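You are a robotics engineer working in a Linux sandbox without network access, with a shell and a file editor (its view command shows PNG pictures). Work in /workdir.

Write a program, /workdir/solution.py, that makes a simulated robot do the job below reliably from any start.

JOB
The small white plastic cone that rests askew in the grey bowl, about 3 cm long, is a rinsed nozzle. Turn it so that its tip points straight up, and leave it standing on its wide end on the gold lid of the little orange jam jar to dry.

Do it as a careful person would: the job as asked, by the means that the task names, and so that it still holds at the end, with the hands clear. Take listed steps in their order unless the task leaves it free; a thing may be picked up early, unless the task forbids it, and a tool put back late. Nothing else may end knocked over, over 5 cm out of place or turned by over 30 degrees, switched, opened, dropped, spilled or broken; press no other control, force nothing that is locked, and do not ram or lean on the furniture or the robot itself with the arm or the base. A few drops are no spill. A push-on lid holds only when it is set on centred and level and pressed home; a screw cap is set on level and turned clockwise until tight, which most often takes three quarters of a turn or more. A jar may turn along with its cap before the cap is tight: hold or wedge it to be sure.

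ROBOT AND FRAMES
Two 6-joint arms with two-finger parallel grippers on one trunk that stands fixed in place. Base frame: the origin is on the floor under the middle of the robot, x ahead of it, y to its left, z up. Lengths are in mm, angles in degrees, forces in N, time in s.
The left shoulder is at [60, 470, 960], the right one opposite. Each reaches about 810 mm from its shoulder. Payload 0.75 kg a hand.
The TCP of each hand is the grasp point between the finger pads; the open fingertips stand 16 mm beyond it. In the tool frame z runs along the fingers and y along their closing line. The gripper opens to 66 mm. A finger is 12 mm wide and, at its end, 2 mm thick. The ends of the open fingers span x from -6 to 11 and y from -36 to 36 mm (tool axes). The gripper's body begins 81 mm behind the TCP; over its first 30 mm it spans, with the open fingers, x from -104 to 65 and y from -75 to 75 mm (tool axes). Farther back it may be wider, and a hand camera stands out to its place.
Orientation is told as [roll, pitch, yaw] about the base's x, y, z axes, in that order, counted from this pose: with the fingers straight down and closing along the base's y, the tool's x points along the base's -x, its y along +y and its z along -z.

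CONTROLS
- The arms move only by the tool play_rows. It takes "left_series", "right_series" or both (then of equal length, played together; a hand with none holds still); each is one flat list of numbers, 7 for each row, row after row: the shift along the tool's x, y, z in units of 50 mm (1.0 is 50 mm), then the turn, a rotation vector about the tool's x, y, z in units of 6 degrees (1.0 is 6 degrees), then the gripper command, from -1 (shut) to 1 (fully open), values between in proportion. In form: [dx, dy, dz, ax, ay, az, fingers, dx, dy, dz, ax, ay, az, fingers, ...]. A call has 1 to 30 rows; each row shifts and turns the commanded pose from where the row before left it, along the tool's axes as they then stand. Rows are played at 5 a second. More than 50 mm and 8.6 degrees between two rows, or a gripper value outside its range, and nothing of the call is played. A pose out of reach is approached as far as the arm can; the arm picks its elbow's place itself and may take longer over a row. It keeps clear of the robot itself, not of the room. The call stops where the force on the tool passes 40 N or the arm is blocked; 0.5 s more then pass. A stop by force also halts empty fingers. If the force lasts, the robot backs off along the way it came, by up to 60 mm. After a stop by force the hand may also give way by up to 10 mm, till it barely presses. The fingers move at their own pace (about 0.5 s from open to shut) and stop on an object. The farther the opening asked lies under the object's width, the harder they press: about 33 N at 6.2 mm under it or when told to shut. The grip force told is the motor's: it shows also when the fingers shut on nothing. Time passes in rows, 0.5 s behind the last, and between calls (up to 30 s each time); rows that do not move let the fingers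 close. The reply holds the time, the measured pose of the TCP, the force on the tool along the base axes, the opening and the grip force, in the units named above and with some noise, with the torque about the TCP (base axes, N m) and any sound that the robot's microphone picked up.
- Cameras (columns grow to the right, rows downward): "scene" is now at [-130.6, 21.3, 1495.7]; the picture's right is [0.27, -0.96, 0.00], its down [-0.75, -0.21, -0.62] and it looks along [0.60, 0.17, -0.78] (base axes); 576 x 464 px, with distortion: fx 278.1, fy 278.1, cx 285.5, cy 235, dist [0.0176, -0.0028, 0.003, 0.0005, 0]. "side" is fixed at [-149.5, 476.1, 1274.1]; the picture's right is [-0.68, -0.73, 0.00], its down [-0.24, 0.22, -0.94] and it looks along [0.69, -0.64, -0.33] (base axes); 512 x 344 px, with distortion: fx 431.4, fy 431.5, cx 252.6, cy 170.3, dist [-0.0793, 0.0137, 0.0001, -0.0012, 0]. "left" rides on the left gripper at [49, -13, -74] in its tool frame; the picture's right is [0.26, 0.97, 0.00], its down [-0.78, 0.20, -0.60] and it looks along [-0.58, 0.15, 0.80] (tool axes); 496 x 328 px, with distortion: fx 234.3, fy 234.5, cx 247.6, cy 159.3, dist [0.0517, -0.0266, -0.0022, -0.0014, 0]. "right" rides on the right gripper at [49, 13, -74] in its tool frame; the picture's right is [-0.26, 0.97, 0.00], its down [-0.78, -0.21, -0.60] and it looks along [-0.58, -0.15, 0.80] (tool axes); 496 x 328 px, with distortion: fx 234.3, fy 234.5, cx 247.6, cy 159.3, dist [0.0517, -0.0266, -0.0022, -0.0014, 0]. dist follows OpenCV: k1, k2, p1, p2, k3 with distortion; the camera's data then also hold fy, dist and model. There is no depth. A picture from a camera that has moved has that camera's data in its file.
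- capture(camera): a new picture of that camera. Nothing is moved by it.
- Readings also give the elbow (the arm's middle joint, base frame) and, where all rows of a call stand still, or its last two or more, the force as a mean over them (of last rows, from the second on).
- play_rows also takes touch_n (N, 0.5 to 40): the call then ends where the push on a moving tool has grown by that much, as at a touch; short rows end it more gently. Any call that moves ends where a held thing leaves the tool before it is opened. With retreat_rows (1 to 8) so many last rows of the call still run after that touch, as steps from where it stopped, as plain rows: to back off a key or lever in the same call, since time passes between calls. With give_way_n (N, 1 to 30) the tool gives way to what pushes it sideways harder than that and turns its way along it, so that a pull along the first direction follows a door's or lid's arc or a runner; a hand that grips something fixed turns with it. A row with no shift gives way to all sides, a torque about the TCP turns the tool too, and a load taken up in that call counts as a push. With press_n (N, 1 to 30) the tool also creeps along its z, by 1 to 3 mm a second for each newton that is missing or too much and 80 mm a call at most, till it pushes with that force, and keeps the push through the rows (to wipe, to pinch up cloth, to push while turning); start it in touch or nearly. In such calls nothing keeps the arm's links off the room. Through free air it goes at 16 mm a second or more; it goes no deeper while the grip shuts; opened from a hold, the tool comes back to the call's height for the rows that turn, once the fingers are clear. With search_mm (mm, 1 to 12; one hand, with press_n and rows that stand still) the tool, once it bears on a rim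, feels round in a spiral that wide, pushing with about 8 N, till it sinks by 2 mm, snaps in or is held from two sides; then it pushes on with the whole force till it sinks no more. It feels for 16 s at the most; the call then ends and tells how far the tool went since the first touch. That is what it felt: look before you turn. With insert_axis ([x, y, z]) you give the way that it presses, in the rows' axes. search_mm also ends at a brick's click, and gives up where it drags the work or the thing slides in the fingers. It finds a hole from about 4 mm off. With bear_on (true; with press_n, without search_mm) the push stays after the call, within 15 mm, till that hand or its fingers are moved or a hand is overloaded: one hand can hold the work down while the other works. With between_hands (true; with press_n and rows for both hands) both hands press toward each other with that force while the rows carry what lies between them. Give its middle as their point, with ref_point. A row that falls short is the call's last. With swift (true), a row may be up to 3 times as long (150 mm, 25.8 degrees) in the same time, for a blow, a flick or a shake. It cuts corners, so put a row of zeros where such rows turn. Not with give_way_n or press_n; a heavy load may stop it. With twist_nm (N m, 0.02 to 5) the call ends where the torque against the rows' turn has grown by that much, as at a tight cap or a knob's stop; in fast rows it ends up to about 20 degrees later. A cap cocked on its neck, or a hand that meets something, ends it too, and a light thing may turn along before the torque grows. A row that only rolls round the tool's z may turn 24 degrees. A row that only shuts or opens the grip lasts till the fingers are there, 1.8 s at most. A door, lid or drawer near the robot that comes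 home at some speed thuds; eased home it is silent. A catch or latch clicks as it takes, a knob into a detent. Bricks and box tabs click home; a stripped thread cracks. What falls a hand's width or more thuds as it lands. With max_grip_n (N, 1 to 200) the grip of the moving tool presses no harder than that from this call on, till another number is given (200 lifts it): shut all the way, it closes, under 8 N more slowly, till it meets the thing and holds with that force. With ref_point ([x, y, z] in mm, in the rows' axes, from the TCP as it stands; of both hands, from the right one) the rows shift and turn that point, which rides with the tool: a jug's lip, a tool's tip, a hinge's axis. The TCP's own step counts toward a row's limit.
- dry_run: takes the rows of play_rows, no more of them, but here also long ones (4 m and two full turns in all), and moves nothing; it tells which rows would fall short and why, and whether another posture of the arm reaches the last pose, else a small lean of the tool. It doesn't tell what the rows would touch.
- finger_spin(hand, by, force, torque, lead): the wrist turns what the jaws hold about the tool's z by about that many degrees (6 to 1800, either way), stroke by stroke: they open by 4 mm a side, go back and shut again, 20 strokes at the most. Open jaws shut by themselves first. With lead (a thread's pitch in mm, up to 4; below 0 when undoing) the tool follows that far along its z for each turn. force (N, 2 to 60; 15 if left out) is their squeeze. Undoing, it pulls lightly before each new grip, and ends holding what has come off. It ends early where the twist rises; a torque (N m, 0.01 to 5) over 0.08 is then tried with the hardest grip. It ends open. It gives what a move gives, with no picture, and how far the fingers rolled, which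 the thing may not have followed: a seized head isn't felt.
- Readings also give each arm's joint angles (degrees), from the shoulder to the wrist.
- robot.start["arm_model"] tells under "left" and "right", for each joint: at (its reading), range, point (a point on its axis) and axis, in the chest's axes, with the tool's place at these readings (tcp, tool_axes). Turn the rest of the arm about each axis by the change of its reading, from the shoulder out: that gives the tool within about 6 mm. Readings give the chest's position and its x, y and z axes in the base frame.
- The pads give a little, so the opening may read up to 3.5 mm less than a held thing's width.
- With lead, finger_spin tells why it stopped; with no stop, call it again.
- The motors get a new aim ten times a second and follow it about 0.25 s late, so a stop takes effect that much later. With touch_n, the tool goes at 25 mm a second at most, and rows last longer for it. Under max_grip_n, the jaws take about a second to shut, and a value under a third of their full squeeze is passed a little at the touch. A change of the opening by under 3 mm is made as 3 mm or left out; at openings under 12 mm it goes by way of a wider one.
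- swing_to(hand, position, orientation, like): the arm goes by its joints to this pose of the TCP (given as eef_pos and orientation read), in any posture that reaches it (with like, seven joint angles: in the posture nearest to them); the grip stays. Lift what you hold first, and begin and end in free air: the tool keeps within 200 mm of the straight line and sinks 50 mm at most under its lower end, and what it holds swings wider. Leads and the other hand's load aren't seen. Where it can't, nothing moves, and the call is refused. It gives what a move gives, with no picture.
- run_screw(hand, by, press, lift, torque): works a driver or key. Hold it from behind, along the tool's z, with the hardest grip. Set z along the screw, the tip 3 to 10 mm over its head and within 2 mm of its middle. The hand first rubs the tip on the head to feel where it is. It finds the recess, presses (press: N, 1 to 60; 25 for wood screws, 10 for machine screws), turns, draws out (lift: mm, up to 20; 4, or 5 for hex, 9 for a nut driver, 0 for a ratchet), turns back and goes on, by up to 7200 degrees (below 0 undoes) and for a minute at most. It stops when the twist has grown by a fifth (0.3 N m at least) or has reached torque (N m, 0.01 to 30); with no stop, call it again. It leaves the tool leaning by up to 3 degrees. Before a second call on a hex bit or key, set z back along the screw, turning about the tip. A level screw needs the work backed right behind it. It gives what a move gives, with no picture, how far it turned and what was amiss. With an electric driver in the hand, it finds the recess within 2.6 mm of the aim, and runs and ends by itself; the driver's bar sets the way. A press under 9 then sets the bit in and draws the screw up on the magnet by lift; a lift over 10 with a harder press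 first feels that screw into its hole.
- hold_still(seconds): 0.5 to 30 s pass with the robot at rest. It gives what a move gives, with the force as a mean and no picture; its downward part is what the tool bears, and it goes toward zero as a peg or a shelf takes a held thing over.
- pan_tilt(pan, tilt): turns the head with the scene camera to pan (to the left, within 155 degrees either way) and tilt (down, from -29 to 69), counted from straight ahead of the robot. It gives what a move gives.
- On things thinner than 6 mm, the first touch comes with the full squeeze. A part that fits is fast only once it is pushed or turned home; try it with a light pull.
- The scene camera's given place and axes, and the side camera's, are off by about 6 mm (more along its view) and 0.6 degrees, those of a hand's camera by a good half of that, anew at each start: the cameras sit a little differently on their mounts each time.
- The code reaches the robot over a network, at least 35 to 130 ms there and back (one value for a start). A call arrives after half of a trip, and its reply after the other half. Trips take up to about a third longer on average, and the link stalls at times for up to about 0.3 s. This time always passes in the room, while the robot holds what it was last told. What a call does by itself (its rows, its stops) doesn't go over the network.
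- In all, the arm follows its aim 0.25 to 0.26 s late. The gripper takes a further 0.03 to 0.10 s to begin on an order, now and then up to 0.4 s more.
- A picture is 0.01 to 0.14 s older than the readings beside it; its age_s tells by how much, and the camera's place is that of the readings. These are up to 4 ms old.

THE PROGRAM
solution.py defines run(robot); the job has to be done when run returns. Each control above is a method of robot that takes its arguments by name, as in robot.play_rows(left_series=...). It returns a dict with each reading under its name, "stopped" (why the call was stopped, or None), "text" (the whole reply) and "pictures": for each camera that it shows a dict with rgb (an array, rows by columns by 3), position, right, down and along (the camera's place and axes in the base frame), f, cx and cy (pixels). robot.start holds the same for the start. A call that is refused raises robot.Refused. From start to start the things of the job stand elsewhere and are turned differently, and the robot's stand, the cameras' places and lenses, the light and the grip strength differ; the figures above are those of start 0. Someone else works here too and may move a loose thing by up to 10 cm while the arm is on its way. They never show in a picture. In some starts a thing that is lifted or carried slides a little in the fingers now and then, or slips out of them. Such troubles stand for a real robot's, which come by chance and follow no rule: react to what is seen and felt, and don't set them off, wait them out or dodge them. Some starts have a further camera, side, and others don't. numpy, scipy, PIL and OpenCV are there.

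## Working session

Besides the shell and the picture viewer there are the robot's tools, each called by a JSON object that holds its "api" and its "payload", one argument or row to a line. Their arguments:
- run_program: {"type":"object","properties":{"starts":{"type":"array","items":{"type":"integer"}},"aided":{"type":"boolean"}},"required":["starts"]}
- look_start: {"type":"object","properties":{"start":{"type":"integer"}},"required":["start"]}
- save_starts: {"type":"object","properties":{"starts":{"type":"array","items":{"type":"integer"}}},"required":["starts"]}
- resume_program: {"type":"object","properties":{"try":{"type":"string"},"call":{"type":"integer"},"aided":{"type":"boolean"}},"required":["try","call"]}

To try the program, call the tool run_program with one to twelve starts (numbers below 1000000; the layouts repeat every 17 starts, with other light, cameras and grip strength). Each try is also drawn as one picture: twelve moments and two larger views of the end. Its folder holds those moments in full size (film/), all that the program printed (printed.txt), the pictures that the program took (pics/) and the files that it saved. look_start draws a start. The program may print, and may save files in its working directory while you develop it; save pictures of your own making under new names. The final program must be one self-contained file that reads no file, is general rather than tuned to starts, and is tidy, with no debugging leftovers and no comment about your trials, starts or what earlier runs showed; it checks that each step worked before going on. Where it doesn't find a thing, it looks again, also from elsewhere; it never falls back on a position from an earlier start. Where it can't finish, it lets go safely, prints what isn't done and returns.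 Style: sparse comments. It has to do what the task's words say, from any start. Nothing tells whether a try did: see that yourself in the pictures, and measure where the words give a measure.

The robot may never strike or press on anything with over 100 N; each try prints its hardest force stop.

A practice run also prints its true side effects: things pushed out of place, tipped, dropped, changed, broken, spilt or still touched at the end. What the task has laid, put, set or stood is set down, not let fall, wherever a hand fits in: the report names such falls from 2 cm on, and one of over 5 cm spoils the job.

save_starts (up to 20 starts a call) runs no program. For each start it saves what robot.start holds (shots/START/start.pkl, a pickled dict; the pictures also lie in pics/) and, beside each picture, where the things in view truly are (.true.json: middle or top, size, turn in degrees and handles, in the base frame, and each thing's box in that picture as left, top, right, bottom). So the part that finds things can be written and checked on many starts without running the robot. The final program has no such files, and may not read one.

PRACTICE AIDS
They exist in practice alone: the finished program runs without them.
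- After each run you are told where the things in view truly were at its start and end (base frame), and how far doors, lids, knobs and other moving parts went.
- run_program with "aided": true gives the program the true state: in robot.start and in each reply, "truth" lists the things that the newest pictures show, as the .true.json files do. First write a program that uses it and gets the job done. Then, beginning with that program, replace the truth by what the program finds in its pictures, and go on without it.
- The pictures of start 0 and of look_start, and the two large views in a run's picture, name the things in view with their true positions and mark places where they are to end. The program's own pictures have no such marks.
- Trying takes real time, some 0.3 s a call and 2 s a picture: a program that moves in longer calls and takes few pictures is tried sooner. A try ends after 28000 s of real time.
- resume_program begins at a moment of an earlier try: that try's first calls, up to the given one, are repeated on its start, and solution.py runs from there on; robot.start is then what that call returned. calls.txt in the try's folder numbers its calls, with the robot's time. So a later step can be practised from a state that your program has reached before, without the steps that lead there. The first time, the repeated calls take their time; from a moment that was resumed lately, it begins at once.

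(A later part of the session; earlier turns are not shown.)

```bash
cd /workdir && cat src/c_arm.py src/d_plan.py
```

```text
def hand_points(sign):
    """Points all over the opened hand, and the room that each should have."""
    parts = [grid(*(np.linspace(a, b, int((b - a) / 12) + 2) for a, b in box)) * [1, sign, 1] for box in BODY]
    for z in np.linspace(FINGER[0, 0], FINGER[-1, 0], 21):
        low, high, thick = (np.interp(-z, -FINGER[:, 0], column) for column in FINGER.T[1:])
        ys = [side * (OPENING / 2 + y) for side in (-1, 1) for y in (0, thick)]
        parts.append(grid(np.linspace(low, high, 3), ys, [z]))
    points = np.vstack(parts)
    return points, 0.07 * (FINGER[0, 0] - points[:, 2])


class Arm:
    """One arm: its kinematics, and moves that make up for the play that friction leaves in the joints."""

    JOINTS = [0, 1, 3, 4, 5, 6]

    def __init__(self, robot, side):
        self.robot, self.side = robot, side
        self.sign = 1 if side == "left" else -1
        model = robot.start["arm_model"][side]
        chest = Pose(robot.start["chest position"], np.array(robot.start["chest axes"]).T)
        self.zero = np.radians(model["at"])[self.JOINTS]
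        self.limits = np.radians(model["range"])[self.JOINTS]
        self.points = chest(np.array(model["point"])[self.JOINTS])
        self.axes = unit(np.array(model["axis"])[self.JOINTS] @ chest.R.T)
        self.home = chest @ Pose(model["tcp"], Rotation.from_matrix(np.array(model["tool_axes"]).T).as_matrix())
        self.shoulder, elbow, wrist = self.points[[1, 2, 4]]
        self.stretch = length(elbow - self.shoulder) + length(wrist - elbow)
        self.wrist = self.home.inverse()(wrist)
        # Reading minus command of each joint after it has moved down (row 0) or up (row 1).
        self.lag = np.radians([[0.15, 1.4, 0.4, 0.1, 0.4, 0.15], [-0.15, -0.6, -0.5, -0.1, -0.1, -0.15]])
        self.q = self.zero
        self.read(robot.start)
        self.aim, self.aim_q = self.pose, self.q
        self.opening = self.width
        self.mount = self.pose.inverse() @ View(robot.start["pictures"][side]).camera
        self.body = hand_points(self.sign)
        self.shifts = []
        self.reserve = 10

    def forward(self, q):
        link, points, axes = Pose(), [], []
        for point, axis, by in zip(self.points, self.axes, q - self.zero):
            points.append(link(point))
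            axes.append(link.R @ axis)
            R = turn(axis * by)
            link = link @ Pose(point - R @ point, R)
        tool = link @ self.home
        return tool, np.vstack([np.cross(axes, tool.p - points).T, 200 * np.array(axes).T])

    def solve(self, goal, q):
        for _ in range(40):
            tool, jacobian = self.forward(q)
            error = np.r_[goal.p - tool.p, 200 * turn_of(goal.R @ tool.R.T)]
            if length(error) < 0.02:
                return q
            step = np.linalg.solve(jacobian.T @ jacobian + 20 * np.eye(6), jacobian.T @ error)
            q = q + step * min(1, 0.5 / np.abs(step).max())
        return None

    def spare_reach(self, goal):
        return self.stretch - 12 - length(goal(self.wrist) - self.shoulder)

    def posture(self, goal):
        """Joint angles for a pose, elbow up and wrist unflipped, or None."""
        if self.spare_reach(goal) < 0:
            return None
        out, was = goal(self.wrist) - self.shoulder, self.points[4] - self.shoulder
        waist = self.zero[0] + (np.arctan2(out[1], out[0]) - np.arctan2(was[1], was[0])) * self.axes[0, 2]
        q = np.r_[waist, np.radians([15, 85, 0, 60, 0])]
        tool, jacobian = self.forward(q)
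        x = align(goal.R[:, 2], tool.R[:, 2]) @ goal.R[:, 0]
        q[5] = np.arctan2(np.cross(tool.R[:, 0], x) @ jacobian[3:, 5] / 200, tool.R[:, 0] @ x)
        q = self.solve(goal, q)
        if q is None:
            return None
        q = (q + np.pi) % (2 * np.pi) - np.pi
        inside = np.all(q > self.limits[:, 0] + 0.1) and np.all(q < self.limits[:, 1] - 0.1)
        return q if inside and np.radians(12) < q[4] < np.radians(112) and abs(q[3]) < np.radians(100) else None

    def read(self, reply):
        R = Rotation.from_euler("xyz", reply[self.side + "_orientation"], degrees=True).as_matrix()
        self.pose = Pose(reply[self.side + "_eef_pos"], R @ TOOL_DOWN)
        self.width = reply[self.side + "_gripper_width"]
        told = np.radians(reply[self.side + "_joint angles"])[self.JOINTS]
        self.q = self.solve(self.pose, told)
        if self.q is None:
            self.q = told

    def play(self, poses, **options):
        rows = []
        for pose in poses:
            step = self.aim.inverse() @ pose
            rows.append([*step.p / 50, *np.degrees(turn_of(step.R)) / 6, np.clip(self.opening / 33 - 1, -1, 1)])
            self.aim = pose
        for first in range(0, len(rows), 30):
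            series = [float(x) for row in rows[first:first + 30] for x in row]
            reply = self.robot.play_rows(**{self.side + "_series": series}, **options)
            self.read(reply)
            if reply["stopped"]:
                self.aim, self.aim_q = self.pose, self.q
                # Near full stretch the joints' friction reads as a large force.
                if self.spare_reach(self.pose) < 40 and length(reply[self.side + "_contact_force"]) > 20:
                    self.reserve += 15
                raise Trouble(f"the {self.side} arm was stopped: {reply['stopped']}")

    def move(self, goal, speed=30, learn=True):
        """Goes to a pose by the joints, at about speed mm a row."""
        q = self.posture(goal)
        if q is None:
            raise Trouble(f"the {self.side} arm does not reach that far")
        start, travel = self.q, q - self.q
        moving, way = np.abs(travel) > np.radians(0.04), (travel > 0).astype(int)
        lag = np.where(moving, self.lag[way, range(6)], start - self.aim_q)
        tools = [self.forward(start + travel * t)[0] for t in np.linspace(0, 1, 9)]
        rate = max(max(length(b.p - a.p) / speed, length(turn_of(a.R.T @ b.R)) / np.radians(speed / 5))
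                   for a, b in zip(tools, tools[1:]))
        steps = np.linspace(1, 0, int(11 * rate) + 3) ** 1.4
        poses = [self.forward(q - travel * t - lag)[0] for t in steps]
        level = poses[-1].p[2] + steps * (poses[0].p[2] - poses[-1].p[2])
        self.play([pose.shifted(max(z - pose.p[2], 0) * UP) for pose, z in zip(poses, level)])
        self.aim_q = q - lag
        if np.abs(self.q - q).max() > np.radians(5):
            self.aim, self.aim_q = self.pose, self.q
        elif learn:
            self.lag += np.where(way == [[0], [1]], 0.7, 0.45) * moving * (self.q - q)

    def raised(self, pose, height):
        """The pose, lifted to a height at least and drawn in as far as the arm's reach then asks."""
        pose = pose.shifted(max(height - pose.p[2], 0) * UP)
        inward = unit((self.shoulder - pose(self.wrist)) * [1, 1, 0])
        return pose.shifted(1.3 * max(self.reserve - self.spare_reach(pose), 0) * inward)

    def travel(self, goal, height, speed=30):
        """Crosses over to a pose at a height, if it is not close by."""
        if length((goal.p - self.pose.p)[:2]) > 30 or length(turn_of(goal.R @ self.pose.R.T)) > 0.4:
            if self.pose.p[2] < height - 8:
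                self.move(self.raised(self.pose, height), 15)
            if goal.p[2] < height - 8:
                self.move(self.raised(goal, height), speed)
        self.move(goal, speed)

    def settle(self, goal, within, speed=10):
        for _ in range(4):
            self.move(goal, speed)
            if length(self.pose.p - goal.p) < within:
                break

    def lower(self, goal, doubt):
        """Comes down on a surface that lies within doubt of the goal's height, and then stops pressing on it."""
        self.move(goal.shifted((doubt + 3) * UP), 6)
        for height in np.arange(doubt, -doubt - 3, -2.5):
            was = self.pose.p[2] - goal.p[2]
            self.move(goal.shifted(height * UP), 4, learn=False)
            now = self.pose.p[2] - goal.p[2]
            note("lower", height, self.pose.p - goal.p, dbg(self))
            if now < 1.5 - doubt or (now > height + 4 and now > was - 1):
                break
        self.aim_q = self.q - self.lag.mean(0)
        self.play([self.forward(self.aim_q)[0]])

    def fingers(self, opening, **options):
        self.opening = opening
        self.play([self.aim] * (6 if options else 2), **options)

    def look(self):
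        view = View(self.robot.capture(camera=self.side)["pictures"][self.side])
        view.tool = view.camera @ self.mount.inverse()
        if len(self.shifts) < 5 and self.width > OPENING - 3:
            self.shifts += [shift for shift in [camera_shift(view, self.width)] if shift is not None]
        if self.shifts:
            view.camera = view.camera.shifted(view.tool.R @ np.median(self.shifts, 0))
        for side in (-1, 1):
            view.free *= 1 - view.region(view.tool(finger_corners(self.width, side)), 2)
        return view

    def looking_at(self, target, distance, roll=0):
        """A pose from which the hand's camera sees the target between and ahead of the fingers."""
        out = target - self.shoulder
        for lean in range(0, 61, 5):
            R = swivel(np.degrees(np.arctan2(out[1], out[0])), lean) @ swivel(roll) @ TOOL_DOWN
            pose = Pose(target - R @ (self.mount.p + distance * unit([-0.42, 0.14 * self.sign, 0.9])), R)
            if self.spare_reach(pose) > self.reserve + 20 and self.posture(pose) is not None:
                return pose
        raise Trouble(f"the {self.side} hand cannot look there")


def bowl_gaps():
    """Distance from the bowl's wall, as a picture over height and radius with two pixels to the millimetre."""
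    wall = np.round(2 * (np.vstack([BOWL_INSIDE, BOWL_OUTSIDE]) + [100, 0])).astype(np.int32)
    solid = cv2.fillPoly(np.zeros((400, 400), np.uint8), [wall], 1)
    return (cv2.distanceTransform(1 - solid, cv2.DIST_L2, 0) - cv2.distanceTransform(solid, cv2.DIST_L2, 0)) / 2


BOWL_GAPS = bowl_gaps()


class Surroundings:
    """Counter, bowl and jar. The slacks allow for a thing that was not seen from where the hand is."""

    def __init__(self, counter, rim, lid, rim_slack, lid_slack):
        self.counter, self.rim, self.lid = counter.inverse(), rim.inverse(), lid.inverse()
        self.rim_slack, self.lid_slack = rim_slack, lid_slack

    def gap(self, points):
        b, j = self.rim(points), self.lid(points)
        bowl = sample(BOWL_GAPS, (2 * np.c_[b[:, 2] + 100, np.hypot(b[:, 0], b[:, 1])]).clip(0, 398))
        jar = np.maximum(j[:, 2], np.hypot(j[:, 0], j[:, 1]) - JAR[:, 1].max())
        return np.min([self.counter(points)[:, 2], bowl - self.rim_slack, jar - self.lid_slack], 0)


def grip(lean):
    """The nozzle's pose in the hand when the fingers lean from its axis by this angle."""
    R = (swivel(0, lean) @ TOOL_DOWN).T
    return Pose(PAD - GRIP_HEIGHT * R[:, 2], R)


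def backed(tool, by):
    """The pose from which the hand comes in, half along its fingers and half from above."""
    above = unit(UP - tool.R[:, 1] * tool.R[2, 1])
    return tool.shifted(by * unit(above - tool.R[:, 2]))


def rate_pose(arm, tool, things):
    """How well the hand can work at this pose; -inf where it can't."""
    points, room = arm.body
    if arm.spare_reach(tool) < arm.reserve:
        return -np.inf
    gap = min((things.gap(backed(tool, by)(points)) - room).min() for by in (0, 15, 35))
    q = arm.posture(tool) if gap > -2 else None
    if q is None or arm.posture(backed(tool, 60)) is None:
        return -np.inf
    ahead = tool(points) - tool.p
    overhang = ahead[ahead[:, 2] < 110, 0].max()
    roll, pitch, spin = np.degrees(q[3:])
    strain = (roll / 60) ** 2 + (spin / 100) ** 2 + max(0, 30 - pitch, pitch - 100) / 5
    return 2 * min(gap, 2) + min(arm.spare_reach(tool), 40) / 8 - strain - max(0, overhang - 35) / 10


def set_on(spot, held, heading, lean):
    """The hand's pose that brings the held nozzle down on a spot, with its wide end over it."""
    R = swivel(heading, lean) @ TOOL_DOWN
    lowest = (held(body_points(NOZZLE)) @ R.T)[:, 2].min()
    return spot @ Pose(-np.r_[(R @ held.p)[:2], lowest], R)


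def plan_place(arm, held, spot, things, near=None):
    """The rating and the (heading, lean) of the best way to stand the nozzle on a spot. A small tilt rights itself."""
    best = -np.inf, None
    for off in (0, 5, -5, 10, -10, 15, -15, 20, -20, -24):
        lean = lean_of(held) + off
        if best[0] > 9 - abs(off) / 2 or angle(swivel(0, lean) @ TOOL_DOWN @ held.R[:, 2], UP) > MOST_TILT:
            continue
        for heading in range(-180, 180, 12):
            tool = set_on(spot, held, heading, lean)
            change = 0 if near is None else np.degrees(length(turn_of(tool.R @ near.T)))
            rating = rate_pose(arm, tool, things) - abs(off) / 2 - change / 40
            if rating > best[0]:
                best = rating, (heading, lean)
    return best


def sight(arm, tool, nozzle, things):
    """A penalty where the rim would hide the nozzle from the hand's camera on the way in."""
    eye = backed(tool, NEAR)(arm.mount.p)
    line = eye + np.linspace(0, 0.75, 24)[:, None] * (nozzle(GRIP_HEIGHT * UP) - eye)
    return min(things.gap(line).min() - 6, 0) / 4


def plan_pick(arm, nozzle, things, outlook):
    """The rating, the lean and the hand's pose of the best grip; outlook(lean) rates what can follow it."""
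    if nozzle.R[2, 2] > 0.6:
        leans, frames = range(8, 49, 5), [nozzle @ Pose(R=swivel(a)) for a in range(0, 360, 10)]
    else:
        across = unit(np.cross(UP, nozzle.R[:, 2]))
        level = Pose(nozzle.p, np.c_[np.cross(across, nozzle.R[:, 2]), across, nozzle.R[:, 2]])
        leans, frames = range(60, 131, 5), [level @ Pose(R=swivel(a)) for a in (-20, -10, 0, 10, 20)]
    best = -np.inf, None, None
    for lean in leans:
        for frame in frames:
            tool = frame @ grip(lean).inverse()
            rating = rate_pose(arm, tool, things)
            if rating > -np.inf:
                rating += sight(arm, tool, nozzle, things) - 20 * abs(tool.R[2, 1]) + outlook(lean)
                best = max(best, (rating, lean, tool), key=lambda plan: plan[0])
    return best
```

```bash
cd /workdir && cat src/e_job.py src/z_dev.py; cat dev.py
```

```text
class Job:
    def __init__(self, robot):
        self.robot = robot
        self.arms = [Arm(robot, "left"), Arm(robot, "right")]
        self.rim = self.lid = self.first_view = None
        self.held = None
        self.left_at = self.lost_at = None
        self.wrong_places = []
        self.head_turns = 0

    def park(self, arm):
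        goal = Pose([330, 450 * arm.sign, 1120], TOOL_DOWN)
        if length(arm.pose.p - goal.p) > 30:
            arm.travel(goal, SAFE_HEIGHT)

    def overview(self):
        return View(self.robot.capture(camera="scene")["pictures"]["scene"])

    def turn_head(self):
        pan, tilt = [(0, 50), (22, 45), (-22, 45), (0, 60), (0, 35)][self.head_turns % 5]
        self.head_turns += 1
        self.robot.pan_tilt(pan=pan, tilt=tilt)

    def best_place(self, view, rate, height, least):
        places = grid(np.arange(220, 700, 4), span(600, 4), [COUNTER + height])
        ratings = rate(view, places)
        for wrong in self.wrong_places:
            ratings -= 0.06 * (np.linalg.norm(places - wrong, axis=1) < 40)
        note("scene", peaks(places, ratings, 0, 1), [round(float(rate(view, p[None])[0]), 2) for p in peaks(places, ratings, 0, 2, 60)])
        return Pose(places[ratings.argmax()]) if ratings.max() > least else None

    def find_things(self):
        """Finds the bowl and the jar with the head's camera, and gives its view."""
        for least in (0.2, 0.19, 0.18, 0.17, 0.15, 0.12):
            view = self.overview()
            rim = self.best_place(view, rate_bowls, RIM_HEIGHT, least + 0.08)
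            lid = self.best_place(view, rate_lids, JAR_HEIGHT, least)
            if rim and lid:
                self.rim, self.lid, self.first_view = rim, lid, self.first_view or view
                return view
            self.turn_head()
        raise Trouble("the bowl or the jar does not show")

    def best_arm(self, place, handicap=0):
        """The arm that best reaches both a place and the jar, and the distance that it needs."""
        needs = [arm.reserve + max(length((place - arm.shoulder)[:2]) + handicap,
                                   min(length((self.lid.p - arm.shoulder)[:2]), 700)) for arm in self.arms]
        return self.arms[np.argmin(needs)], min(needs)

    def use(self, arm):
        if arm is not self.arm:
            self.park(self.arm)
        self.arm = arm
        if arm.width < 60:
            arm.fingers(66)

    def see_rim(self, view, search):
        rim = find_rim(view, self.rim, search)
        if rim is None:
            raise Trouble("the bowl is not where it was seen")
        note("rim", rim.p - self.rim.p, np.degrees(turn_of(rim.R))[:2])
        self.rim = rim

    def inside_bowl(self, view):
        view.free = view.free * view.region(self.rim(circle(40) * RIM_RADIUS), -4)
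        return view

    def search_bowl(self):
        self.use(self.best_arm(self.rim.p, 40)[0])
        spots = grid(span(44, 2), span(44, 2))
        spots = spots[np.linalg.norm(spots, axis=1) < 44]
        self.wrong_places.append(self.rim.p)
        views = []
        for roll in (-38, 38, 0):
            self.arm.travel(self.arm.looking_at(self.rim.p - 28 * UP, 190, roll), SAFE_HEIGHT)
            view = self.arm.look()
            self.see_rim(view, 30 if views else 44)
            views.append(self.inside_bowl(view).within(self.rim))
        self.wrong_places.pop()
        nozzle, score = search_nozzle(views, bowl_floor, spots)
        each = [outline_score([view], NOZZLE, nozzle.p[None], nozzle.R[None, :, 2])[0] for view in views]
        note("in bowl", nozzle.p, np.degrees(nozzle.R[:, 2]), score, np.array(each))
        if score > 0.5 and min(each) > 0.35:
            return self.rim @ nozzle
        if max(each) > 0.6:
            raise Trouble("the nozzle does not lie still")
        return None

    def search_level(self, place):
        self.use(self.best_arm(place)[0])
        for distance in (210, 160):
            pose = self.arm.looking_at(place + 10 * UP, distance)
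            self.arm.travel(pose, SAFE_HEIGHT)
            view = self.arm.look()
            nozzle = find_loose(view, place, 90 if distance > 200 and place[2] < COUNTER + 20 else 27)
            if nozzle is None:
                return None
            place = np.r_[nozzle(12 * UP)[:2], place[2]]
        if place[2] > COUNTER + 20:
            self.see_lid(view, nozzle)
        return nozzle

    def strays(self, view):
        """Places on the counter where something small and white has turned up."""
        places = grid(np.arange(160, 700, 3), span(600, 3), [COUNTER + 10])
        places = places[np.linalg.norm((places - self.rim.p)[:, :2], axis=1) < 450]
        earlier = np.max([rate_whites(self.first_view, places + by) for by in [0, *circle(6) * 7]], 0)
        ratings = rate_whites(view, places) - 1.5 * earlier.clip(0)
        note("strays", peaks(places, ratings, 0.12, 3), ratings.max())
        return [place - 10 * UP for place in peaks(places, ratings, 0.12, 3)]

    def find_nozzle(self, view):
        """Gives the nozzle's pose as the working arm sees it, and the height of its support (None: the bowl)."""
        places = [] if self.left_at is None else [self.left_at]
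        places += self.strays(view) if view is not self.first_view else []
        middle = np.r_[(self.rim.p if self.lost_at is None else self.lost_at)[:2], COUNTER]
        places += [None, self.lid.p * [1, 1, 0] + (COUNTER + JAR_HEIGHT) * UP, middle, *(middle + circle(6) * 130)]
        for place in places:
            if place is None:
                nozzle = self.search_bowl()
            elif any(length((place - arm.shoulder)[:2]) < 680 for arm in self.arms):
                nozzle = self.search_level(place)
            else:
                continue
            if nozzle:
                return nozzle, place if place is None else place[2] - COUNTER
        raise Trouble("the nozzle does not show")

    def around_jar(self):
        return Surroundings(self.lid @ Pose(-JAR_HEIGHT * UP), self.rim, self.lid, 12, 0)

    def outlook(self, arm):
        """Rates a lean of the grip by how well the nozzle can then be stood on the lid."""
        return lru_cache(None)(lambda lean: max(plan_place(arm, grip(lean), self.lid, self.around_jar())[0], -25))

    def follow(self, nozzle, in_bowl, near):
        """The nozzle's pose in a new picture, taken on the way to it."""
        view = self.arm.look()
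        if in_bowl:
            if not near:
                in_rim = self.rim.inverse() @ nozzle
                self.see_rim(view, 22)
                nozzle = self.rim @ in_rim
            seen, score = refine_along(self.inside_bowl(view), NOZZLE, nozzle, 1.5, 0.4, 1)
        else:
            if not near:
                floor = np.r_[nozzle(12 * UP)[:2], nozzle(body_points(NOZZLE))[:, 2].min()]
                found = find_loose(view, floor, 21)
                nozzle = found if found and angle(found.R[:, 2], nozzle.R[:, 2]) < 15 else nozzle
            seen, score = refine_along(view, NOZZLE, nozzle, 1.5, 1.5, 1)
        note("near" if near else "far", seen.p - nozzle.p, score)
        if score < 0.4 or length(seen.p - nozzle.p) > 5:
            raise Trouble("the nozzle has moved")
        return seen

    def take(self, nozzle, support):
        arm = self.arm
        if support is None:
            things = Surroundings(self.rim @ Pose(-RIM_HEIGHT * UP), self.rim, self.lid, 0, 12)
        else:
            counter = Pose((nozzle(body_points(NOZZLE))[:, 2].min() - support) * UP)
            things = Surroundings(counter, self.rim, self.lid, 6, -3 if support else 6)
        rating, lean, tool = plan_pick(arm, nozzle, things, self.outlook(arm))
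        note("grip", arm.side, rating, lean, None if tool is None else np.degrees([np.arctan2(tool.R[1, 2], tool.R[0, 2]), tool.R[2, 1], np.arccos(-tool.R[2, 2])]))
        if tool is None:
            arm.reserve += 20
            raise Trouble("the fingers find no way to the nozzle")
        arm.fingers(OPENING)
        near = False
        for _ in range(6):
            arm.travel(backed(tool, NEAR if near else FAR), CARRY_HEIGHT, 12 if near else 20)
            seen = self.follow(nozzle, support is None, near)
            moved, nozzle = seen.p - nozzle.p, seen
            tool = tool.shifted(moved)
            if near:
                break
            near = length(moved) < 2.5
        else:
            raise Trouble("the nozzle does not lie still")
        arm.move(backed(tool, 8), 8)
        arm.settle(tool, 1.5, 5)
        note("at grasp", tool.R.T @ (arm.pose.p - tool.p), dbg(arm))
        arm.fingers(0, max_grip_n=GRIP_FORCE)
        note("width", arm.width, dbg(arm))
        self.held = grip(lean)
        self.check_hold()
        self.left_at = None
        arm.move(arm.raised(backed(tool, 25), CARRY_HEIGHT), 15)

    def check_hold(self):
        if not 5 < self.arm.width < 24:
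            self.held, self.lost_at = None, self.arm.pose.p
            raise Trouble("the nozzle is not between the fingers")

    def look_holding(self):
        """Takes a picture, updates how the nozzle sits in the hand, and masks it."""
        self.check_hold()
        view = self.arm.look()
        held, score = search_grip(view, self.held)
        note("held", held.p, lean_of(held), np.degrees(held.R[1, 2]), score, self.arm.width)
        if score > 0.45:
            self.held = held
        view.free = view.free * (1 - view.region((view.tool @ self.held)(body_points(NOZZLE)), 3))
        return view

    def see_lid(self, view, nozzle=None):
        if nozzle:
            view = copy.copy(view)
            view.free, view.maps = view.free * (1 - view.region(nozzle(body_points(NOZZLE)), 3)), {}
        lid = find_lid(view, self.lid, 120)
        self.lid = lid or self.lid
        return lid is not None

    def find_lid_again(self):
        for back in (0, 90):
            if back:
                self.arm.move(self.arm.raised(backed(self.arm.pose, back), CARRY_HEIGHT), 20)
                if self.see_lid(self.look_holding()):
                    return
            places = self.lid.p * [1, 1, 0] + grid(span(140, 4), span(140, 4), [COUNTER + JAR_HEIGHT])
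            ratings = rate_lids(self.overview(), places)
            note("scene lid", places[ratings.argmax()], ratings.max())
            if ratings.max() > 0.19:
                self.lid = Pose(places[ratings.argmax()])
                return
        self.wrong_places.append(self.lid.p)
        raise Trouble("the jar is not where it was seen")

    def hover(self):
        """Brings the nozzle to just above the lid, until two looks agree. Gives the pose that sets it down."""
        arm, agreed, turned = self.arm, 0, None
        for _ in range(14):
            if not agreed:
                rating, stance = plan_place(arm, self.held, self.lid, self.around_jar(), turned)
                note("stance", rating, stance)
                if stance is None:
                    raise Trouble("the lid cannot be reached with this grip")
            tool = set_on(self.lid, self.held, *stance)
            if agreed == 2:
                return tool
            turned = tool.R
            arm.travel(backed(tool, 16 if agreed else 50), CARRY_HEIGHT, 12 if agreed else 20)
            lid, held = self.lid, self.held
            view = self.look_holding()
            if not self.see_lid(view):
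                agreed = 0
                self.find_lid_again()
            elif length(self.lid.p - lid.p) > (8 if agreed else 5) or angle(self.held.R[:, 2], held.R[:, 2]) > 6:
                agreed = 0
            else:
                if agreed:
                    # From this close the hand hides too much of the lid to judge its distance.
                    ray = unit(self.lid.p - view.camera.p)
                    self.lid = Pose(self.lid.p - 0.75 * ray * (ray @ (self.lid.p - lid.p)), lid.R)
                agreed += 1
        raise Trouble("the jar does not stand still")

    def release(self, place):
        for _ in range(3):
            self.arm.fingers(OPENING)
            if self.arm.width > OPENING - 4:
                break
        note("open", self.arm.width, dbg(self.arm))
        self.held, self.left_at, self.lost_at = None, place, place
        pose = self.arm.pose
        self.arm.move(self.arm.raised(backed(pose, 15), 0), 8)
        self.arm.move(self.arm.raised(backed(pose, FAR), 0), 15)

    def stand_on_lid(self):
        self.look_holding()
        for _ in range(3):
            self.arm.lower(self.hover(), 2.5)
            seen = self.see_lid(self.look_holding())
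            base = self.lid.inverse()((self.arm.pose @ self.held).p)
            note("base over lid", base, dbg(self.arm))
            if seen and length(base[:2]) < 7 and base[2] < 9:
                self.release(np.r_[self.lid.p[:2], COUNTER + JAR_HEIGHT])
                return
            self.arm.move(self.arm.raised(backed(self.arm.pose, 30), 0), 12)
        raise Trouble("the nozzle does not come to rest on the lid")

    def is_done(self, nozzle):
        """Whether the nozzle stands upright, with all of its wide end on the lid."""
        on_lid = self.lid.inverse() @ nozzle
        note("done?", on_lid.p, angle(on_lid.R[:, 2], UP))
        return length(on_lid.p[:2]) < 9.5 and abs(on_lid.p[2]) < 10 and angle(on_lid.R[:, 2], UP) < 12

    def free_spots(self):
        """Bare places on the counter, the handiest for a new grip first."""
        view, (front, back) = self.first_view, sorted([self.rim.p[0], self.lid.p[0]])
        spots = grid(np.arange(front - 10, back + 20, 15), span(500, 15), [COUNTER])
        bare = np.ones(len(spots), bool)
        for image, within in ((view.yellow + view.red, 0.25), (view.grey, 0.5)):
            wood = np.nanmedian(view.at(image, self.lid.p * [1, 1, 0] + circle(24) * 70 + COUNTER * UP))
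            patches = view.at(image, spots[:, None] + np.vstack([circle(16) * 45, circle(8) * 20]))
            bare &= np.sum(np.nan_to_num(np.abs(patches - wood), nan=9) > within, 1) < 3
        for thing, room in ((self.rim, 130), (self.lid, 85)):
            bare &= np.linalg.norm((spots - thing.p)[:, :2], axis=1) > room
        return sorted((spot for spot in spots[bare] if length((spot - self.arm.shoulder)[:2]) < 650),
                      key=lambda spot: self.best_arm(spot, 20)[1] + 0.3 * length(spot - self.arm.pose.p))

    def plan_aside(self, spot):
        """A pose that stands the nozzle on a spot of the counter, or else lays it there as suits the next grip."""
        things = Surroundings(spot, self.rim, self.lid, 12, 12)
        _, stance = plan_place(self.arm, self.held, spot, things)
        if stance:
            return set_on(spot, self.held, *stance)
        taker = self.best_arm(spot.p)[0]
        outlook = self.outlook(taker)
        tools = [set_on(spot, self.held, heading, lean_of(self.held) - LYING + off)
                 for heading in range(-180, 180, 20) for off in (0, 20)]
        ratings = [rate_pose(self.arm, tool, things) for tool in tools]
        ratings = [rating / 2 + plan_pick(taker, tool @ self.held, things, outlook)[0] if rating > -np.inf else rating
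                   for tool, rating in zip(tools, ratings)]
        return tools[np.argmax(ratings)] if max(ratings) > -np.inf else None

    def put_aside(self):
        """Sets the nozzle down on the counter, or else back in the bowl."""
        arm = self.arm
        arm.move(arm.raised(arm.pose, CARRY_HEIGHT), 15)
        self.look_holding()
        for spot in self.free_spots()[:24:4]:
            tool = self.plan_aside(Pose(spot))
            note("aside", spot, None if tool is None else np.degrees((tool @ self.held).R[:, 2]))
            if tool:
                break
        else:
            spot, floor = None, self.rim @ Pose(BOWL_INSIDE[0, 0] * UP)
            out = self.rim.p - arm.shoulder
            tool = set_on(floor, self.held, np.degrees(np.arctan2(out[1], out[0])), 15)
        arm.travel(backed(tool, 25), CARRY_HEIGHT, 20)
        self.check_hold()
        arm.lower(tool, 8)
        self.release(spot)

    def attempt(self):
        if self.held:
            self.put_aside()
        for arm in sorted(self.arms, key=lambda arm: arm is not self.arm):
            self.park(arm)
        nozzle, support = self.find_nozzle(self.find_things())
        if support and self.is_done(nozzle):
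            return True
        self.take(nozzle, support)
        self.stand_on_lid()
        view = self.arm.look()
        nozzle = find_loose(view, self.lid.p, 24)
        return nozzle is not None and self.see_lid(view, nozzle) and self.is_done(nozzle)

    def withdraw(self):
        if self.held:
            self.put_aside()
        self.park(self.arm)


def run(robot):
    job = Job(robot)
    done = False
    for step, tries in ((job.attempt, 9), (job.withdraw, 3)):
        for _ in range(tries):
            try:
                if step() is not False:
                    done = done or step == job.attempt
                    break
            except (Trouble, robot.Refused) as trouble:
                print(f"Trying again: {trouble}.")
                note("TROUBLE", trouble)
    print("The nozzle stands on the lid." if done else "Not done: the nozzle does not stand on the lid.")


import pickle, traceback
np.set_printoptions(precision=2, suppress=True, linewidth=200)
_R = [None]


def _fmt(x):
    return "%.2f" % x if isinstance(x, (float, np.floating)) else x


def note(*a):
    _R[0].notes.append(" ".join(str(_fmt(x)) for x in ("[%d]" % len(_R[0].log),) + a))


def dbg(arm):
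    if "truth" not in _R[0].start:
        return ""
    T = {t["name"]: t for t in _R[0].robot.capture(camera=arm.side)["truth"]}
    return [([int(x) for x in T[n]["centre"]], T[n].get("tilt")) for n in ("sealant nozzle", "apricot jam jar", "bowl") if n in T]


class Logged:
    def __init__(self, robot):
        self.robot, self.start, self.Refused, self.log, self.notes = robot, robot.start, robot.Refused, [], []

    def __getattr__(self, name):
        def call(**kw):
            r = getattr(self.robot, name)(**kw)
            self.log.append((name, kw, r))
            if r.get("stopped"):
                note("STOPPED", r["text"][:400])
            return r
        return call


_run = run


def run(robot):
    _R[0] = r = Logged(robot)
    try:
        _run(r)
    except Exception:
        traceback.print_exc()
    pickle.dump((r.start, r.log), open("log.pkl", "wb"))
    open("notes.txt", "w").write("\n".join(r.notes) + "\n")
import glob,pickle,json,sys,time
for f in sorted(glob.glob('/workdir/src/[a-y]_*.py')): exec(compile(open(f).read(),f,'exec'))
note=lambda *a:None
np.set_printoptions(precision=1,suppress=True,linewidth=200)
def rpose(r,h): return Pose(r[h+'_eef_pos'],Rotation.from_euler('xyz',r[h+'_orientation'],degrees=True).as_matrix()@TOOL_DOWN)
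def truth(r): return {t['name']:t for t in r.get('truth',[])}
def mkview(pic,tool,w,shift=None):
    v=View(pic); v.tool=tool
    if shift is not None:
        v.camera=v.camera.shifted(tool.R@shift)
        for s in (-1,1): v.free=v.free*(1-v.region(tool(finger_corners(w,s)),2))
    return v
def draw(v,items,centre=None,half=25,size=260,stretch=True):
    if centre is None: k=size/v.rgb.shape[1]; o=np.zeros(2); im=cv2.resize(v.rgb,None,fx=k,fy=k,interpolation=cv2.INTER_CUBIC); stretch=False
    else:
        u=v.project(centre).round(); w=int(half*v.focal[0]/length(centre-v.camera.p)); k=size/(2*w+1); o=u-w
        im=cv2.resize(cv2.getRectSubPix(v.rgb,(2*w+1,2*w+1),tuple(map(float,u))),(size,size),interpolation=cv2.INTER_CUBIC)
    if stretch: lo,hi=np.percentile(im,[1,99.8]); im=(im-lo)/(hi-lo+1e-6)*255
    im=np.ascontiguousarray(im.clip(0,255).astype(np.uint8))
    for P,col in items:
        for q in (v.project(P)-o+.5)*k: cv2.circle(im,(int(q[0]),int(q[1])),1,col,-1)
    return im
def shape_pts(v,prof,pose):
    p,t,w=outline(prof,v.camera.p,pose.p[None],pose.R[:,2][None]); return p[w>0]
def save(tiles,cols,name='pics/m.png'):
    h=max(t.shape[0] for t in tiles);w=max(t.shape[1] for t in tiles)
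    W=np.zeros((h*((len(tiles)+cols-1)//cols),w*cols,3),np.uint8)
    for j,t in enumerate(tiles): W[j//cols*h:j//cols*h+t.shape[0],j%cols*w:j%cols*w+t.shape[1]]=t
    cv2.imwrite(name,W[...,::-1])
def load(run):
    s,log=pickle.load(open(f'/workdir/runs/{run}/log.pkl','rb')); return s,log
def hview(s,log,k,shift=np.zeros(3),mask=True):
    """view of the capture that is call number k (1-based as in notes)"""
    name,kw,r=log[k-1]; side=kw['camera']
    w=[x[2][side+'_gripper_width'] for x in log[:k] if side+'_gripper_width' in x[2]][-1]
    v=View(r['pictures'][side]); mount=rpose(s,side).inverse()@View(s['pictures'][side]).camera
    tool=v.camera@mount.inverse()
    v=mkview(r['pictures'][side],tool,w,shift); v.w=w
    return v
def caps(log): return [k+1 for k,(n,kw,r) in enumerate(log) if n=='capture' and kw['camera'] in('left','right')]
```

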